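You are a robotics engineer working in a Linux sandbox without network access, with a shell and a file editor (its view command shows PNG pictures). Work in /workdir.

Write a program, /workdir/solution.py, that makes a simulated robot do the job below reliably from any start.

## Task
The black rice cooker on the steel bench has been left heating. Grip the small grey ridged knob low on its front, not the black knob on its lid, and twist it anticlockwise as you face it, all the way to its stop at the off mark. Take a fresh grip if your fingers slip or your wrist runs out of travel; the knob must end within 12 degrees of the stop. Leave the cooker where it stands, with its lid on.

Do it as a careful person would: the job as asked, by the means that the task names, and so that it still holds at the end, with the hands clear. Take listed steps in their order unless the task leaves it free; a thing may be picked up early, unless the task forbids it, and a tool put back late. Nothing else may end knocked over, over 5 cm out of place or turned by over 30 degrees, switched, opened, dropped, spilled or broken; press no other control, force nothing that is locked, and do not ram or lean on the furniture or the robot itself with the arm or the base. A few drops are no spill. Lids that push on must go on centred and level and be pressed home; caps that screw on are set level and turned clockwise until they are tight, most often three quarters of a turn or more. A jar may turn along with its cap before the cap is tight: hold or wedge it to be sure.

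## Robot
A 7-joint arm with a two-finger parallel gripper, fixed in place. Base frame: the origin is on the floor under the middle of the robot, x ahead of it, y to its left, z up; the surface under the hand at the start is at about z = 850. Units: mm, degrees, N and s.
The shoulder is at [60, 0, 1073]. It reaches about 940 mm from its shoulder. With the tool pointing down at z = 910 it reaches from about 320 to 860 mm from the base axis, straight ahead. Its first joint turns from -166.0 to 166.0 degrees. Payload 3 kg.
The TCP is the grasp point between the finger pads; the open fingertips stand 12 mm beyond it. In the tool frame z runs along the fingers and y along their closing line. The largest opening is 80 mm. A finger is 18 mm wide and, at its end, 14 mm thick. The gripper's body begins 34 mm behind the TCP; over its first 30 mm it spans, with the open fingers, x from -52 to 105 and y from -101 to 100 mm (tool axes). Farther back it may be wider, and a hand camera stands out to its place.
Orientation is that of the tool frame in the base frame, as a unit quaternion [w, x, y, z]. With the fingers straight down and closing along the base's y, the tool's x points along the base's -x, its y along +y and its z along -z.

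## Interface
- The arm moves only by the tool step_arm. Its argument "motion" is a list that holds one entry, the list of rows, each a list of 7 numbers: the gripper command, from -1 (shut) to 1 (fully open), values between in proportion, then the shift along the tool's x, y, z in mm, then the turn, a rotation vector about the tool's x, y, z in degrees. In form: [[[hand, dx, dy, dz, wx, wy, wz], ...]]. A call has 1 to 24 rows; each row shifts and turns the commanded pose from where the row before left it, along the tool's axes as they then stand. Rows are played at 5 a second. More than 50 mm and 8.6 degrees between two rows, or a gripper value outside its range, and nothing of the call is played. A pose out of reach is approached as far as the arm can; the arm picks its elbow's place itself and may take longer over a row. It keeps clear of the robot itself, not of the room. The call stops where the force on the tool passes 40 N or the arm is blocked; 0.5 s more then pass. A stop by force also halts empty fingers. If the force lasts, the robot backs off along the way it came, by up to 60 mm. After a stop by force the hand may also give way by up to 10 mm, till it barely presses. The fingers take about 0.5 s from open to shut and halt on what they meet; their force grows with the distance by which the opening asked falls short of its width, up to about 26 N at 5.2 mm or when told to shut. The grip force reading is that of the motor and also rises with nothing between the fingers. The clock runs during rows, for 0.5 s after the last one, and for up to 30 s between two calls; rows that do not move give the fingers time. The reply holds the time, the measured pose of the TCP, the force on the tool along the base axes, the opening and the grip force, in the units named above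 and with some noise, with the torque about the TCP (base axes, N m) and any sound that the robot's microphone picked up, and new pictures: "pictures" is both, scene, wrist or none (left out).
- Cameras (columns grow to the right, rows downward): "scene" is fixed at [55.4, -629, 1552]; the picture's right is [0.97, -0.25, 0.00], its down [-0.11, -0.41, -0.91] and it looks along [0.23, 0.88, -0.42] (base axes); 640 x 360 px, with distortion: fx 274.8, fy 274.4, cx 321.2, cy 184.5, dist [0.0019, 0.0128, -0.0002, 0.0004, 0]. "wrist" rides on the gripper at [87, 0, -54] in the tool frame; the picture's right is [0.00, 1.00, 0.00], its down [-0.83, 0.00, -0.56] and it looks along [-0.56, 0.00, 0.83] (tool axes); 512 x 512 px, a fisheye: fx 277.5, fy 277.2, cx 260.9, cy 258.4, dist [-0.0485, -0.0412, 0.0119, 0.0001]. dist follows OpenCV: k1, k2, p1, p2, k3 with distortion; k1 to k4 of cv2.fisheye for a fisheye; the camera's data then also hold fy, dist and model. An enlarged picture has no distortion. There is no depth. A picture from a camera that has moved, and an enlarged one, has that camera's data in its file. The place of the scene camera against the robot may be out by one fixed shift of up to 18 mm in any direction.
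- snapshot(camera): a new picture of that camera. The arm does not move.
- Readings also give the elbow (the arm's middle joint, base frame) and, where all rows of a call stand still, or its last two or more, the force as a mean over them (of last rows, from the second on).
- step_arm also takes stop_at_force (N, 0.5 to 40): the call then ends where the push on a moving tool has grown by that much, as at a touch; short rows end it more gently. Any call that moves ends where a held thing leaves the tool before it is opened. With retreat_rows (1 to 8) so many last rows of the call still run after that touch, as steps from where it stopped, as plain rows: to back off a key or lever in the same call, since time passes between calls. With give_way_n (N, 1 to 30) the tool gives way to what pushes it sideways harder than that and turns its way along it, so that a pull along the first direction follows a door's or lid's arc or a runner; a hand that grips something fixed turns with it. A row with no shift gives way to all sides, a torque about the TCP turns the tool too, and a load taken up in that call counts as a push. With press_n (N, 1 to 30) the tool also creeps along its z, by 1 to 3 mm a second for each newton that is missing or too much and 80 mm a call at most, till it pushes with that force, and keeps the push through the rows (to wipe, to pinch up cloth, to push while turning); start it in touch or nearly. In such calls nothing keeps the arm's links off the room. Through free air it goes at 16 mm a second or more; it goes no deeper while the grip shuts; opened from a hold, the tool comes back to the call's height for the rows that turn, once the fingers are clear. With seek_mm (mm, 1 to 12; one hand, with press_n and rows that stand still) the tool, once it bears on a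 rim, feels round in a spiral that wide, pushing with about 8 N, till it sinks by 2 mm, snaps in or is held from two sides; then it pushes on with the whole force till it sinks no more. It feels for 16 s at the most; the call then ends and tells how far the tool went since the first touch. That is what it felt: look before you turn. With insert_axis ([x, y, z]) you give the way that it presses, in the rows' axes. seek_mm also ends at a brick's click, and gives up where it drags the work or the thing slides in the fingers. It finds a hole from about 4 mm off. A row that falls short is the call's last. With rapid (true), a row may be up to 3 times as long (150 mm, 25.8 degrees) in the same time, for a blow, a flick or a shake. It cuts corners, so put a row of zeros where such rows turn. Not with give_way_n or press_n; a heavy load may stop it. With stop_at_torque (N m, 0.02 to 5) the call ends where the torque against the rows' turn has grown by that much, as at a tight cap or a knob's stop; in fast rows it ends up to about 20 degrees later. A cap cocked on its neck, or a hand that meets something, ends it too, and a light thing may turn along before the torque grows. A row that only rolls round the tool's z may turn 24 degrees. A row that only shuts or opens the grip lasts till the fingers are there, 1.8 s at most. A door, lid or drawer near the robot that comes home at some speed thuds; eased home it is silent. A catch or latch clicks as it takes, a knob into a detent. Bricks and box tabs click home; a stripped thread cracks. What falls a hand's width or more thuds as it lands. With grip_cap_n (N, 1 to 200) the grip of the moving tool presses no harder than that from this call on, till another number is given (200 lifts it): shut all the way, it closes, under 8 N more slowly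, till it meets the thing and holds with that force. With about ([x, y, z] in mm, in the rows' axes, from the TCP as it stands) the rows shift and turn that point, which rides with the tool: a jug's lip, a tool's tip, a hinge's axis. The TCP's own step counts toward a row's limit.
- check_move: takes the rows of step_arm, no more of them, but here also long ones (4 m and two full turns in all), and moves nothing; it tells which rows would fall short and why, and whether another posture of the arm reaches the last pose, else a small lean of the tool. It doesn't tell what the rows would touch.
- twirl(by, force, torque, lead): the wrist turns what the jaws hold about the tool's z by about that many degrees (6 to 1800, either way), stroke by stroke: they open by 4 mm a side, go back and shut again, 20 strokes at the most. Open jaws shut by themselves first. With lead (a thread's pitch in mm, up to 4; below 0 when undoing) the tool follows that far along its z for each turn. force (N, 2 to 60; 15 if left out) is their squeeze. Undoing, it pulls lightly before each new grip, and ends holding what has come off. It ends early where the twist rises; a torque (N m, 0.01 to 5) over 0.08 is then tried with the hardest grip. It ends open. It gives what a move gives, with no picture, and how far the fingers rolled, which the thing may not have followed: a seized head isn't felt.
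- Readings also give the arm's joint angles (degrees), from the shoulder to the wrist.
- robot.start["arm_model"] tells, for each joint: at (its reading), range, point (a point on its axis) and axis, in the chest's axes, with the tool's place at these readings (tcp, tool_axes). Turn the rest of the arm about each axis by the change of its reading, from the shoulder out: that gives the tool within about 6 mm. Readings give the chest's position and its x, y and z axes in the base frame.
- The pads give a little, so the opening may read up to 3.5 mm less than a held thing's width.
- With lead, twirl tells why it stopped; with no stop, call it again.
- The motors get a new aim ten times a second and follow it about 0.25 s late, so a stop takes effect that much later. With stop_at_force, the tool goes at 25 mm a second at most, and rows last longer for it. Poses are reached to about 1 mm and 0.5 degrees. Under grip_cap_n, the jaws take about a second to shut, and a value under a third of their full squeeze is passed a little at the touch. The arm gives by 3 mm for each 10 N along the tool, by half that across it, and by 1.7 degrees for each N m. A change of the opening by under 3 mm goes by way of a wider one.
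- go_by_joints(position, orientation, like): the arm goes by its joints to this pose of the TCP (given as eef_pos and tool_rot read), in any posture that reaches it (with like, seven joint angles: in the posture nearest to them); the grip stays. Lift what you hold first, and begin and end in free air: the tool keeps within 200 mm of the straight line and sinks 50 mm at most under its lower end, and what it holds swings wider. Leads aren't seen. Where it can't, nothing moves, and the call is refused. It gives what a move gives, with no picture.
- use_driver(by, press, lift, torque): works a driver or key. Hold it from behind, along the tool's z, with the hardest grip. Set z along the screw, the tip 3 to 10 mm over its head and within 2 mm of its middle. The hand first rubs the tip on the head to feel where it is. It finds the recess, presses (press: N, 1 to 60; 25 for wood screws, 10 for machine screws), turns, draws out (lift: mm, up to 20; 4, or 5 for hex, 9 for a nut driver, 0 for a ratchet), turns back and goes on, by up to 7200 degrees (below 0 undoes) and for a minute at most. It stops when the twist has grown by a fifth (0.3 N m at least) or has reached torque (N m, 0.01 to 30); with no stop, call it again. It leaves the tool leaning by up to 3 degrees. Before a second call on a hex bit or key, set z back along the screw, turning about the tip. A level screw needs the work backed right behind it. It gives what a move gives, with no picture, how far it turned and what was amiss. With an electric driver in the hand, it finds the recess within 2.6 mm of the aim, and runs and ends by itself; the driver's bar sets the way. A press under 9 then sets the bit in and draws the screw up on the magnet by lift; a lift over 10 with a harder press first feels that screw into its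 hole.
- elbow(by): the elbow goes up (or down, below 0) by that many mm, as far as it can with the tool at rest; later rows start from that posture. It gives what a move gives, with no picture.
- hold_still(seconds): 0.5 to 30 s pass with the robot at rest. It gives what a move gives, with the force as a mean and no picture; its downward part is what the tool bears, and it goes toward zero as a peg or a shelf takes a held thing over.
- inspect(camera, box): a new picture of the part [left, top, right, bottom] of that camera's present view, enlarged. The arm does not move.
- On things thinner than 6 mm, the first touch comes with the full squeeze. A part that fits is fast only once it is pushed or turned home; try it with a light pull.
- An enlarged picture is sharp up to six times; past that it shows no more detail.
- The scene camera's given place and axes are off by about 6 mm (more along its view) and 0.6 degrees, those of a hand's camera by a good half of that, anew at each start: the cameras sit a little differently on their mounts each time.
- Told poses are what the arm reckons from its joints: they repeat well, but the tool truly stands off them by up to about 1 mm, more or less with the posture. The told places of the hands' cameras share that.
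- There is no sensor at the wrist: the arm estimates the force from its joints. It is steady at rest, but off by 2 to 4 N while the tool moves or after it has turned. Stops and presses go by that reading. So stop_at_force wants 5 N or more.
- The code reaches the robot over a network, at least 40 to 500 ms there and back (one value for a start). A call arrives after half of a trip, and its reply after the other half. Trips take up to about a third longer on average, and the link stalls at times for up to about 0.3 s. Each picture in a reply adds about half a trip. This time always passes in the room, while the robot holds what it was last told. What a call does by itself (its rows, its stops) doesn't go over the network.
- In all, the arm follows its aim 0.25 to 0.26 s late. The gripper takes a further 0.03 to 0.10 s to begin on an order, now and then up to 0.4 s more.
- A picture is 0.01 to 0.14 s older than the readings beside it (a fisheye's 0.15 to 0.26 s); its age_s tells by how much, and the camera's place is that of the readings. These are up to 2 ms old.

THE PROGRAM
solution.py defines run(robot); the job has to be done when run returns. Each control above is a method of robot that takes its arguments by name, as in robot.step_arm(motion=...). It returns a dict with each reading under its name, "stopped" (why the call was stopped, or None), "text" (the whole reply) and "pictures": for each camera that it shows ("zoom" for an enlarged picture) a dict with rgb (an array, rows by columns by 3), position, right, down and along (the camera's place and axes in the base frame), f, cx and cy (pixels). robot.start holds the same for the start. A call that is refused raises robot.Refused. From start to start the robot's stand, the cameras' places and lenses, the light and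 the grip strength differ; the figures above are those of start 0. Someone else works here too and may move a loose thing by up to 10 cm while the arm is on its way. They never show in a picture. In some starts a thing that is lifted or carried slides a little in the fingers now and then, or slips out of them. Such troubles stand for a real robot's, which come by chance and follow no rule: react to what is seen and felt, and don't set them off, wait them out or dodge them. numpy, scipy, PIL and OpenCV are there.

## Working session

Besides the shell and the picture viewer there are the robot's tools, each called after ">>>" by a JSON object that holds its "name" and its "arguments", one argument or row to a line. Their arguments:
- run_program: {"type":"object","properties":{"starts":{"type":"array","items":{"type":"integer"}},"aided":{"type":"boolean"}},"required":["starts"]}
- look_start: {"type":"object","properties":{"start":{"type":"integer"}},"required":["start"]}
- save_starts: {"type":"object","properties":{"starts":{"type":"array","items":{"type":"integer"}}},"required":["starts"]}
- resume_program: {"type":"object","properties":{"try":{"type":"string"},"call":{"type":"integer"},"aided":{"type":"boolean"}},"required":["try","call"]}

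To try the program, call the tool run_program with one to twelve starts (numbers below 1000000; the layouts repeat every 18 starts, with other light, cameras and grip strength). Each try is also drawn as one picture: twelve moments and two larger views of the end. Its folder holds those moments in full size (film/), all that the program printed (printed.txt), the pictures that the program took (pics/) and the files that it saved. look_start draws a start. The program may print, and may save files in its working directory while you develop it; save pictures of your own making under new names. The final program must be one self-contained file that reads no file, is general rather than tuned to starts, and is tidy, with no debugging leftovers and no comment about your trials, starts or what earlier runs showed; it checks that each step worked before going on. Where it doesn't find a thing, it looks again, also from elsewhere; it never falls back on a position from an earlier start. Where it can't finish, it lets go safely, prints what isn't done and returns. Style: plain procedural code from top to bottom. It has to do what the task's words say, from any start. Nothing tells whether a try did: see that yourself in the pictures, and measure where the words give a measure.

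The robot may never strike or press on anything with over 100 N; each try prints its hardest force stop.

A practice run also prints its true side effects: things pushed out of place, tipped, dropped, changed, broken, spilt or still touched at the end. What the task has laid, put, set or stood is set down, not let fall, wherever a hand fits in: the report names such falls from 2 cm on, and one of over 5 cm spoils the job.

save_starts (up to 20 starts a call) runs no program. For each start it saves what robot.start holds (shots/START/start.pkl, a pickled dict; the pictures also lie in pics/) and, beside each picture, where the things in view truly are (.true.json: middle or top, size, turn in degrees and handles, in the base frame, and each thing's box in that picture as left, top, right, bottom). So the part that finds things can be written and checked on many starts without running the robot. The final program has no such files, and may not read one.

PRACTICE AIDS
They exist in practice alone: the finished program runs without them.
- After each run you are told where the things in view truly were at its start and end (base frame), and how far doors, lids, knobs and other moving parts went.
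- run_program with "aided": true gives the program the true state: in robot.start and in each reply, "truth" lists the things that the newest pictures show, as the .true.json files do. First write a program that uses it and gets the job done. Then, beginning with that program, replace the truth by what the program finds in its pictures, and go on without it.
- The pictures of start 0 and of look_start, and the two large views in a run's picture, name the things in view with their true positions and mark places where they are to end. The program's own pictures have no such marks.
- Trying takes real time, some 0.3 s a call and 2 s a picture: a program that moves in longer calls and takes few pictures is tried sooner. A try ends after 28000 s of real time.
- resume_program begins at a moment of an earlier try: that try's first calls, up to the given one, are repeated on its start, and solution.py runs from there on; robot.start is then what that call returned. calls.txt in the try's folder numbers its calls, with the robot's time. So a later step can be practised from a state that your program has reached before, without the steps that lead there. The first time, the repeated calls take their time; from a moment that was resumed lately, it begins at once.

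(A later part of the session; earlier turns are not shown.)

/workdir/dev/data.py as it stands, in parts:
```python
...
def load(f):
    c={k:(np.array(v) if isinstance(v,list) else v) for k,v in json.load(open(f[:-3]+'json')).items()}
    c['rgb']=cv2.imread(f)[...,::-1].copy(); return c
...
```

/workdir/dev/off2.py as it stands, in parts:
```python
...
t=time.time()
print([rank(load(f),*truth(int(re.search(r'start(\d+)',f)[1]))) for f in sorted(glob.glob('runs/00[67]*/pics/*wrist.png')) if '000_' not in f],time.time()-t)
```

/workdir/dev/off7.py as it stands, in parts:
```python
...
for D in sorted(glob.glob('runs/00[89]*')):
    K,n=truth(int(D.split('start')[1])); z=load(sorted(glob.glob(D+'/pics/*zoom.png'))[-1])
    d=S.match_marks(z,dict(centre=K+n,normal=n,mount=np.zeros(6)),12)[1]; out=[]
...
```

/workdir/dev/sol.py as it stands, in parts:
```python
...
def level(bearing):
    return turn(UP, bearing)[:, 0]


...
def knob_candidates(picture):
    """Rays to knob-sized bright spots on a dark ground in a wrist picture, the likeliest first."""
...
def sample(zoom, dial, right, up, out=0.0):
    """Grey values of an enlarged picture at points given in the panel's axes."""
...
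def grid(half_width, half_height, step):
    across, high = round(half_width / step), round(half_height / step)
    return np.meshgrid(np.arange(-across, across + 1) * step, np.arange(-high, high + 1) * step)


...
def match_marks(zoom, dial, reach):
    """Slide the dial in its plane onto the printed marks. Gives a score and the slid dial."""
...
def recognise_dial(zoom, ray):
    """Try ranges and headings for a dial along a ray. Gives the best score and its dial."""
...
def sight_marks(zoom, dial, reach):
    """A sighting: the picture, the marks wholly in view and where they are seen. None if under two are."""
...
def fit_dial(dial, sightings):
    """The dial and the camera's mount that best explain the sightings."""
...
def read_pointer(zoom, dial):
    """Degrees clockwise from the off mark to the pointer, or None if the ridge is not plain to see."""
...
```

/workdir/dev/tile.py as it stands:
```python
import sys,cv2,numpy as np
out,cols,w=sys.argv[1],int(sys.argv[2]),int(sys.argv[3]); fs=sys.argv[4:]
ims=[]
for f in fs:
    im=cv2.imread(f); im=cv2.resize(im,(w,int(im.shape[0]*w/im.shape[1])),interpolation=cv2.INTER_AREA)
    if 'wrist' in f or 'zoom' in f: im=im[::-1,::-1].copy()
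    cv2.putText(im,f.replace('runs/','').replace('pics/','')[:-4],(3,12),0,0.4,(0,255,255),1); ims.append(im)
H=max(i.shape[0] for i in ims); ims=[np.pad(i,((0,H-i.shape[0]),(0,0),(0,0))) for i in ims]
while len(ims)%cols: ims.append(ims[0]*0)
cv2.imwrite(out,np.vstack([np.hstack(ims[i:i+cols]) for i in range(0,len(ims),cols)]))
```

```bash
cd /workdir && cmp dev/sol.py solution.py && echo same && grep -n -i "open(\|truth\|imwrite\|debug\|trial" solution.py; files=$(for d in runs/013_* runs/014_*; do ls $d/pics/*zoom*.png | tail -1; done); python dev/tile.py dev/final_zooms.png 6 210 $files
```

```text
same
```

View /workdir/dev/final_zooms.png

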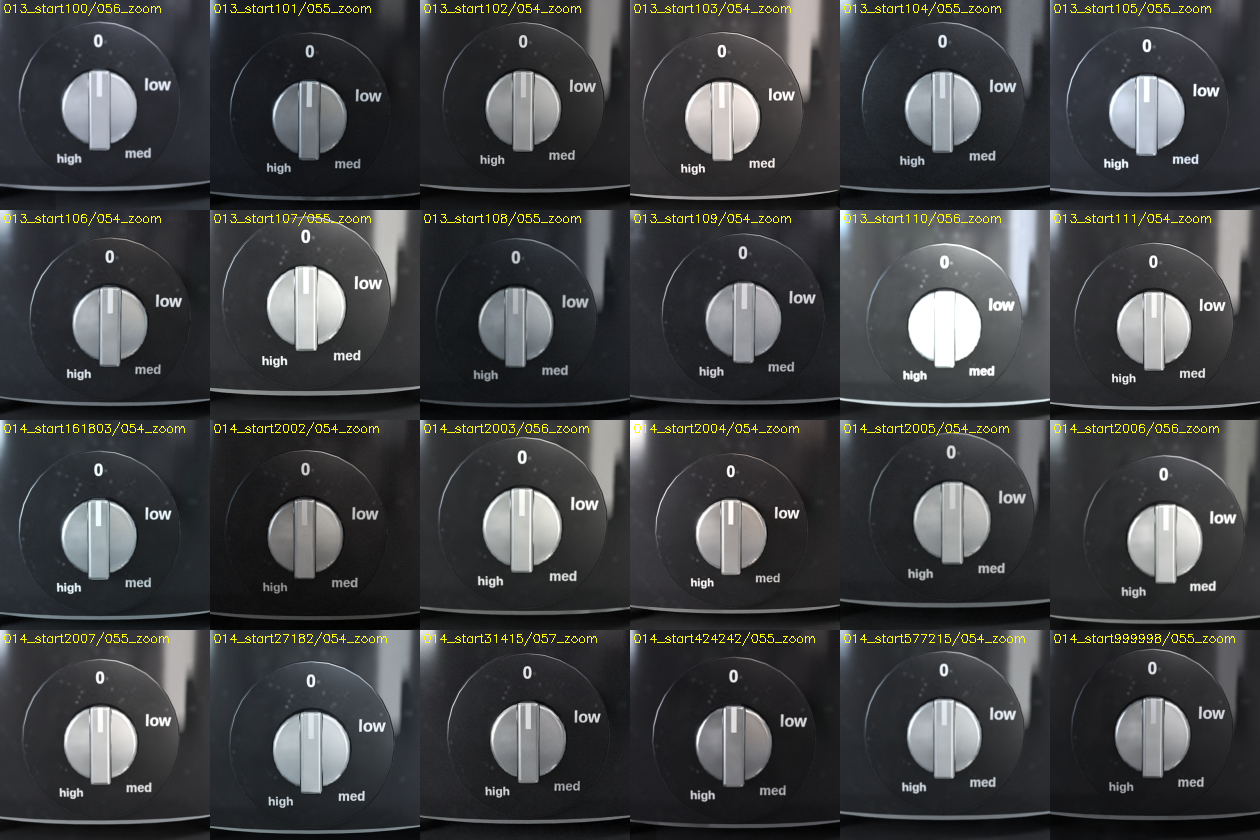

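```bash
cd /workdir && ls runs/013_start110/pics | tr '\n' ' '; echo; cat runs/013_start110/calls.txt | cut -c1-150 | head -50; cat dev/data.py; cat runs/013_start110/pics/056_zoom.json; python dev/tile.py dev/z110.png 6 210 runs/013_start110/pics/*zoom*.png
```

```text
000_scene.json 000_scene.png 000_wrist.json 000_wrist.png 003_wrist.json 003_wrist.png 004_zoom.json 004_zoom.png 008_wrist.json 008_wrist.png 009_zoom.json 009_zoom.png 013_zoom.json 013_zoom.png 014_zoom.json 014_zoom.png 017_zoom.json 017_zoom.png 018_zoom.json 018_zoom.png 020_zoom.json 020_zoom.png 021_zoom.json 021_zoom.png 024_zoom.json 024_zoom.png 025_zoom.json 025_zoom.png 028_zoom.json 028_zoom.png 029_zoom.json 029_zoom.png 030_zoom.json 030_zoom.png 037_zoom.json 037_zoom.png 043_zoom.json 043_zoom.png 050_zoom.json 050_zoom.png 056_zoom.json 056_zoom.png 
1 2.1 s go_by_joints
2 3.1 s step_arm
3 3.4 s snapshot
4 4.3 s inspect
5 8.1 s go_by_joints
6 9.2 s step_arm
7 9.6 s snapshot
8 10.3 s inspect
9 18.1 s step_arm
10 20.3 s step_arm
11 20.7 s inspect
12 21.1 s inspect
13 24.7 s step_arm
14 25.0 s inspect
15 25.5 s inspect
16 29.2 s step_arm
17 29.5 s inspect
18 30.0 s inspect
19 33.0 s step_arm
20 33.3 s inspect
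21 33.8 s inspect
22 37.7 s step_arm
23 38.1 s inspect
24 38.6 s inspect
25 39.3 s inspect
26 42.4 s step_arm
27 44.3 s step_arm
28 47.7 s step_arm
29 49.3 s step_arm
30 49.7 s inspect
31 53.7 s step_arm
32 55.6 s step_arm
33 59.0 s step_arm
34 60.4 s step_arm
35 60.9 s inspect
36 64.8 s step_arm
37 66.8 s step_arm
38 69.8 s step_arm
39 71.5 s step_arm
40 71.9 s inspect
41 73.8 s step_arm
42 77.2 s step_arm
43 80.8 s step_arm
44 81.2 s inspect
import json,glob,pickle,numpy as np,cv2
def load(f):
    c={k:(np.array(v) if isinstance(v,list) else v) for k,v in json.load(open(f[:-3]+'json')).items()}
    c['rgb']=cv2.imread(f)[...,::-1].copy(); return c
def truth(s):
    t=[x for c in('scene','wrist') for x in json.load(open(f'shots/{s%18}/pics/000_{c}.true.json'))['things'] if 'dial' in x['name']][0]
    n=np.array(t['axis']); return np.array(t['pivot']),n/np.linalg.norm(n)
{"position": [587.1, 277.8, 918.8], "right": [-0.7032, 0.711, -0.0031], "down": [0.1883, 0.1905, 0.9634], "along": [0.6857, 0.6769, -0.2679], "f": 1192.3, "cx": 255.5, "cy": 5.8, "age_s": 0.191}
```

View /workdir/dev/z110.png

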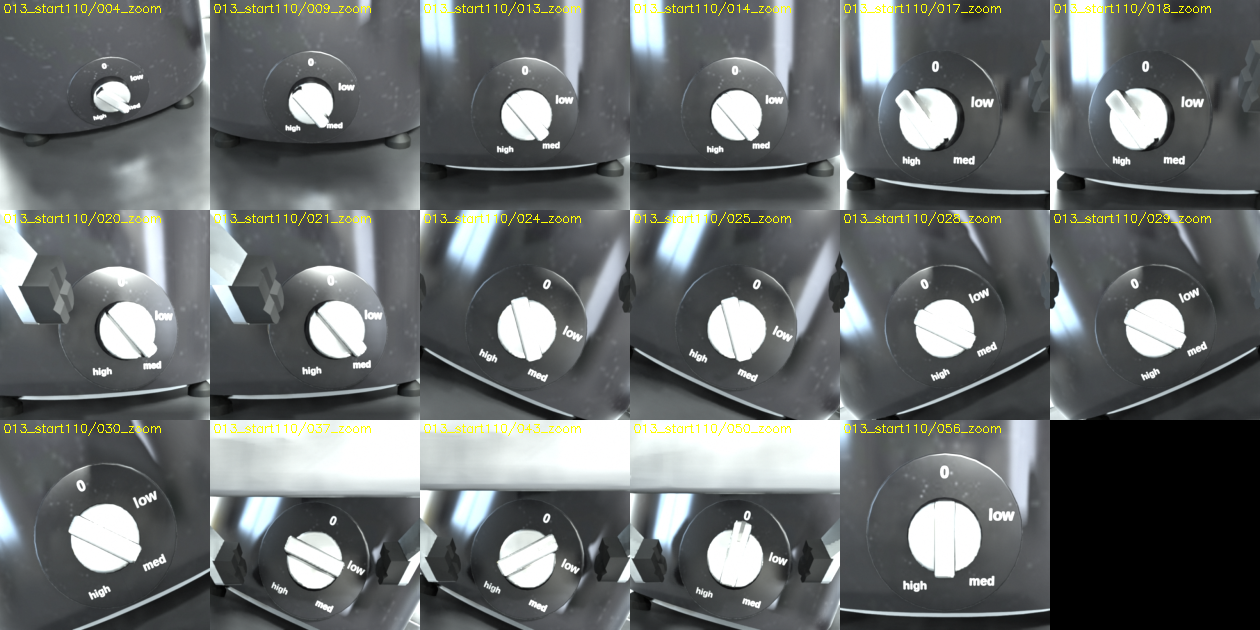

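```bash
cd /workdir && cat > dev/off_gain.py <<'E'
import sys,glob,numpy as np,cv2,importlib
sys.path.insert(0,'dev')
from data import *
S=importlib.import_module(sys.argv[1] if len(sys.argv)>1 else 'sol')
from multiprocessing import Pool
np.set_printoptions(suppress=True,precision=1,linewidth=170)
cv2.setNumThreads(1)
def gain(z,g): return dict(z,rgb=np.clip(z['rgb']*float(g),0,255).astype(np.uint8))
def ratio(zoom,dial):
    across, along = S.grid(6.4, 14, .2)
    def edges(angle, l):
        c, s = S.level(angle)[:2]
        return np.gradient(S.sample(zoom, dial, across * c + along * s, along * c - across * s, S.RIDGE_DEPTH)[l].mean(0))
    sides = abs(abs(across[0]) - S.RIDGE_WIDTH / 2) < 1.8
    st=np.array([abs(edges(a, abs(along[:, 0]) < 13)[sides]).sum() for a in np.arange(-15.,165)])
    return st.max()/max(np.median(st),1e-6)
def job(a):
    d,g=a
    zs=[gain(load(f),g) for f in sorted(glob.glob(d+'/pics/*zoom.png'))]
    ws=[gain(load(f),g) for f in sorted(glob.glob(d+'/pics/*wrist.png'))]
    far=zs[-16]; 
    w0=load(sorted(glob.glob(d+'/pics/*wrist.png'))[-1])
    ray=S.knob_candidates(w0)[0]
    rank=[]
    for w,f in zip(ws[1:],sorted(glob.glob(d+'/pics/*wrist.png'))[1:]):
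        c=S.knob_candidates(w); e=np.linalg.norm(w['position']+c-(w0['position']+ray),axis=1)
        rank.append(int(e.argmin()) if len(e) and e.min()<60 else None)
    sc,dial=S.recognise_dial(far,ray)
    si=[];n=[]
    for i in range(5):
        fr=list(filter(None,(S.sight_marks(z,dial,12 if si else 25) for z in zs[-15+2*i:-13+2*i])))
        n.append(len(fr)); si+=fr
        if si: dial=S.fit_dial(dial,si)
    out=[]
    for z in zs[-5:]:
        s,seen=S.match_marks(z,dial,8)
        out.append(f"{S.read_pointer(z,seen)}(r{ratio(z,seen):.1f},m{s:.2f})")
    return f"{d[9:]:12} g{g} rank{rank} far{sc:.2f} {n} {dial['centre']} "+' '.join(out)
if __name__=='__main__':
    ds=sorted(glob.glob('runs/013_*')+glob.glob('runs/014_*'))
    jobs=[(d,1) for d in ds]+[(d,g) for d in ('runs/013_start110','runs/013_start107') for g in (1.15,1.3,1.5,1.8)]+[(d,g) for d in ('runs/014_start2002','runs/013_start101') for g in (.7,.5,.35)]
    with Pool() as p:
        for l in p.imap(job,jobs): print(l)
E
time python dev/off_gain.py
```

```text
start100     g1 rank[0, 0] far0.90 [2, 2, 2, 2, 2] [743.9 433.4 901.7] 140.0(r17.1,m0.95) 89.0(r13.0,m0.93) 37.0(r7.4,m0.92) 0.0(r5.5,m0.90) 0.0(r17.8,m0.95)
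start101     g1 rank[1, 0] far0.94 [2, 2, 2, 2, 2] [709.1 469.6 901.7] 140.0(r15.6,m0.96) 90.0(r14.2,m0.92) 40.0(r7.2,m0.91) 0.0(r9.0,m0.91) 0.0(r17.4,m0.97)
start102     g1 rank[0, 0] far0.95 [2, 2, 2, 2, 2] [742.4 504.6 902. ] 140.0(r21.6,m0.97) 90.0(r16.6,m0.96) 40.0(r9.2,m0.95) 0.0(r10.4,m0.96) 0.0(r20.2,m0.98)
start103     g1 rank[0, 0] far0.97 [2, 2, 2, 2, 2] [743.1 434.4 901.9] 140.0(r24.3,m0.98) 90.0(r18.2,m0.96) 40.0(r15.0,m0.95) 0.0(r11.5,m0.96) 0.0(r19.5,m0.98)
start104     g1 rank[0, 0] far0.93 [2, 2, 2, 2, 2] [708.3 468.3 902.4] 140.0(r21.3,m0.97) 90.0(r14.3,m0.94) 40.0(r9.7,m0.93) 0.0(r10.3,m0.92) 0.0(r21.8,m0.97)
start105     g1 rank[0, 0] far0.94 [2, 2, 2, 2, 2] [743.4 432.4 900.7] 140.0(r20.3,m0.97) 90.0(r14.2,m0.95) 39.0(r10.4,m0.95) 2.0(r6.0,m0.94) 0.0(r18.6,m0.96)
start106     g1 rank[0, 0] far0.93 [2, 2, 2, 2, 2] [706.7 467.  902.3] 140.0(r16.2,m0.96) 90.0(r12.6,m0.96) 40.0(r10.5,m0.96) -1.0(r7.3,m0.93) 0.0(r19.6,m0.96)
start107     g1 rank[0, 0] far0.96 [2, 2, 2, 2, 2] [708.6 468.5 902. ] 140.0(r23.4,m0.98) 91.0(r14.5,m0.97) 40.0(r9.5,m0.97) -1.0(r7.6,m0.97) 0.0(r19.5,m0.98)
start108     g1 rank[0, 0] far0.91 [2, 2, 2, 2, 2] [ 830.7 -120.1  901.9] 140.0(r19.9,m0.96) 90.0(r14.1,m0.93) 39.0(r7.4,m0.93) 0.0(r6.2,m0.93) 0.0(r15.7,m0.95)
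start109     g1 rank[0, 0] far0.93 [2, 2, 2, 2, 2] [742.9 503.4 902.3] 140.0(r17.7,m0.97) 90.0(r12.2,m0.95) 40.0(r8.1,m0.95) 0.0(r5.8,m0.95) 0.0(r19.7,m0.97)
start110     g1 rank[0, 0] far0.90 [2, 2, 2, 2, 2] [742.7 432.4 901.5] 140.0(r32.4,m0.96) 90.0(r17.9,m0.93) 38.0(r12.3,m0.94) -1.0(r3.3,m0.93) 0.0(r27.5,m0.95)
start111     g1 rank[0, 0] far0.96 [2, 2, 2, 2, 2] [706.6 466.9 901.7] 140.0(r22.4,m0.98) 90.0(r18.1,m0.97) 39.0(r11.6,m0.97) 0.0(r10.4,m0.97) 0.0(r19.4,m0.97)
start161803  g1 rank[0, 0] far0.94 [2, 2, 2, 2, 2] [743.3 503.2 901.6] 140.0(r16.7,m0.97) 90.0(r11.9,m0.95) 41.0(r7.9,m0.93) 0.0(r8.3,m0.90) 0.0(r19.8,m0.97)
start2002    g1 rank[0, 0] far0.93 [2, 2, 2, 2, 2] [ 830.2 -120.3  901.7] 140.0(r23.1,m0.96) 90.0(r16.9,m0.93) 39.0(r7.1,m0.93) -1.0(r7.0,m0.94) 0.0(r17.4,m0.94)
start2003    g1 rank[0, 0] far0.93 [2, 2, 2, 2, 2] [744.8 502.8 902.8] 140.0(r20.0,m0.97) 90.0(r15.1,m0.95) 39.0(r7.1,m0.94) -1.0(r10.0,m0.95) 0.0(r17.6,m0.96)
start2004    g1 rank[0, 0] far0.94 [2, 2, 2, 2, 2] [744.  432.2 900.9] 140.0(r15.0,m0.97) 90.0(r14.1,m0.94) 40.0(r10.3,m0.92) -2.0(r9.7,m0.90) 0.0(r19.3,m0.96)
start2005    g1 rank[0, 0] far0.91 [2, 2, 2, 2, 2] [707.9 467.8 901.7] 140.0(r25.0,m0.96) 89.0(r14.5,m0.93) 39.0(r7.2,m0.94) 0.0(r6.6,m0.94) 0.0(r19.3,m0.96)
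start2006    g1 rank[0, 0] far0.92 [2, 2, 2, 2, 2] [ 831.  -118.7  901.4] 140.0(r22.7,m0.95) 91.0(r13.7,m0.93) 39.0(r9.1,m0.92) 0.0(r7.1,m0.93) 0.0(r16.5,m0.95)
start2007    g1 rank[0, 0] far0.93 [2, 2, 2, 2, 2] [743.3 503.7 902.8] 140.0(r20.2,m0.97) 90.0(r15.8,m0.94) 39.0(r9.5,m0.94) 0.0(r9.8,m0.93) 0.0(r20.8,m0.97)
start27182   g1 rank[0, 0] far0.95 [2, 2, 2, 2, 2] [742.3 433.4 901. ] 140.0(r28.8,m0.98) 90.0(r18.5,m0.96) 40.0(r10.0,m0.96) 0.0(r9.4,m0.96) 0.0(r21.6,m0.98)
start31415   g1 rank[0, 0] far0.96 [2, 2, 2, 2, 2] [743.9 502.9 899.9] 140.0(r16.5,m0.97) 90.0(r12.0,m0.93) 39.0(r11.9,m0.92) -2.0(r11.4,m0.91) 0.0(r18.9,m0.96)
start424242  g1 rank[0, 0] far0.92 [2, 2, 2, 2, 2] [ 831.5 -120.6  902.5] 140.0(r15.7,m0.96) 90.0(r10.4,m0.92) 37.0(r7.3,m0.93) 0.0(r9.9,m0.92) 0.0(r15.7,m0.95)
start577215  g1 rank[0, 0] far0.93 [2, 2, 2, 2, 2] [743.6 503.1 901.8] 140.0(r19.0,m0.96) 90.0(r13.8,m0.94) 40.0(r9.0,m0.93) 0.0(r8.0,m0.94) 0.0(r19.4,m0.95)
start999998  g1 rank[0, 0] far0.94 [2, 2, 2, 2, 2] [ 831.7 -121.8  901.2] 140.0(r21.7,m0.97) 89.0(r16.0,m0.94) 37.0(r8.4,m0.92) 0.0(r10.8,m0.94) 0.0(r21.2,m0.96)
start110     g1.15 rank[0, 0] far0.87 [2, 2, 2, 2, 2] [742.7 432.4 901.5] 140.0(r32.3,m0.96) 90.0(r17.3,m0.91) 39.0(r9.2,m0.93) 7.0(r2.8,m0.92) -1.0(r24.6,m0.94)
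start110     g1.3 rank[0, 0] far0.83 [2, 2, 2, 2, 2] [742.6 432.4 901.5] 140.0(r25.0,m0.95) 90.0(r13.9,m0.89) 39.0(r4.9,m0.90) 7.0(r2.6,m0.89) -1.0(r25.0,m0.92)
start110     g1.5 rank[0, 0] far0.75 [2, 2, 2, 2, 2] [742.4 432.2 901.6] 140.0(r16.5,m0.94) 90.0(r11.3,m0.83) 35.0(r2.5,m0.85) 6.0(r2.5,m0.85) -1.0(r37.7,m0.88)
start110     g1.8 rank[0, 0] far0.59 [2, 2, 0, 2, 2] [742.4 432.  901.7] 133.0(r23.0,m0.91) 90.0(r8.1,m0.73) None(r1.4,m0.74) 2.0(r2.3,m0.76) 2.0(r5.5,m0.81)
start107     g1.15 rank[0, 0] far0.96 [2, 2, 2, 2, 2] [708.6 468.5 902. ] 140.0(r22.0,m0.98) 91.0(r14.7,m0.98) 40.0(r9.2,m0.97) -1.0(r6.0,m0.97) 0.0(r19.4,m0.98)
start107     g1.3 rank[0, 0] far0.96 [2, 2, 2, 2, 2] [708.5 468.5 902. ] 140.0(r26.2,m0.98) 91.0(r15.9,m0.98) 40.0(r9.0,m0.98) 3.0(r5.6,m0.97) 0.0(r26.4,m0.98)
start107     g1.5 rank[0, 0] far0.96 [2, 2, 2, 2, 2] [708.2 468.5 902.1] 140.0(r33.7,m0.98) 91.0(r15.9,m0.97) 40.0(r9.6,m0.98) 4.0(r5.5,m0.97) 0.0(r54.7,m0.98)
start107     g1.8 rank[0, 0] far0.96 [2, 2, 2, 2, 2] [707.4 468.6 902.4] 140.0(r30.5,m0.98) 90.0(r17.0,m0.98) 40.0(r7.2,m0.98) -1.0(r4.3,m0.97) 0.0(r57.9,m0.96)
start2002    g0.7 rank[0, 0] far0.93 [2, 2, 2, 2, 2] [ 830.2 -120.3  901.7] 140.0(r23.0,m0.96) 90.0(r16.8,m0.93) 39.0(r7.1,m0.93) -1.0(r6.9,m0.94) 0.0(r17.5,m0.94)
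start2002    g0.5 rank[0, 0] far0.93 [2, 2, 2, 2, 2] [ 830.2 -120.3  901.7] 140.0(r23.0,m0.96) 90.0(r16.8,m0.93) 39.0(r7.0,m0.93) -1.0(r6.9,m0.94) 0.0(r17.4,m0.94)
start2002    g0.35 rank[1, 0] far0.93 [2, 2, 2, 2, 2] [ 830.2 -120.3  901.7] 140.0(r22.9,m0.96) 90.0(r16.6,m0.93) 39.0(r7.0,m0.93) -1.0(r7.0,m0.94) 0.0(r17.4,m0.94)
start101     g0.7 rank[1, 0] far0.94 [2, 2, 2, 2, 2] [709.1 469.6 901.7] 140.0(r15.7,m0.96) 90.0(r14.3,m0.92) 40.0(r7.2,m0.91) 0.0(r9.0,m0.91) 0.0(r17.2,m0.97)
start101     g0.5 rank[1, 0] far0.94 [2, 2, 2, 2, 2] [709.1 469.6 901.7] 140.0(r15.8,m0.96) 90.0(r14.4,m0.92) 40.0(r7.2,m0.91) 0.0(r9.0,m0.91) 0.0(r17.5,m0.97)
start101     g0.35 rank[1, 0] far0.94 [2, 2, 2, 2, 2] [709.1 469.6 901.7] 140.0(r15.9,m0.96) 90.0(r14.4,m0.92) 40.0(r7.2,m0.91) 0.0(r9.0,m0.91) 0.0(r17.5,m0.97)
real	1m36.831s
user	3m4.253s
sys	0m3.507s
```

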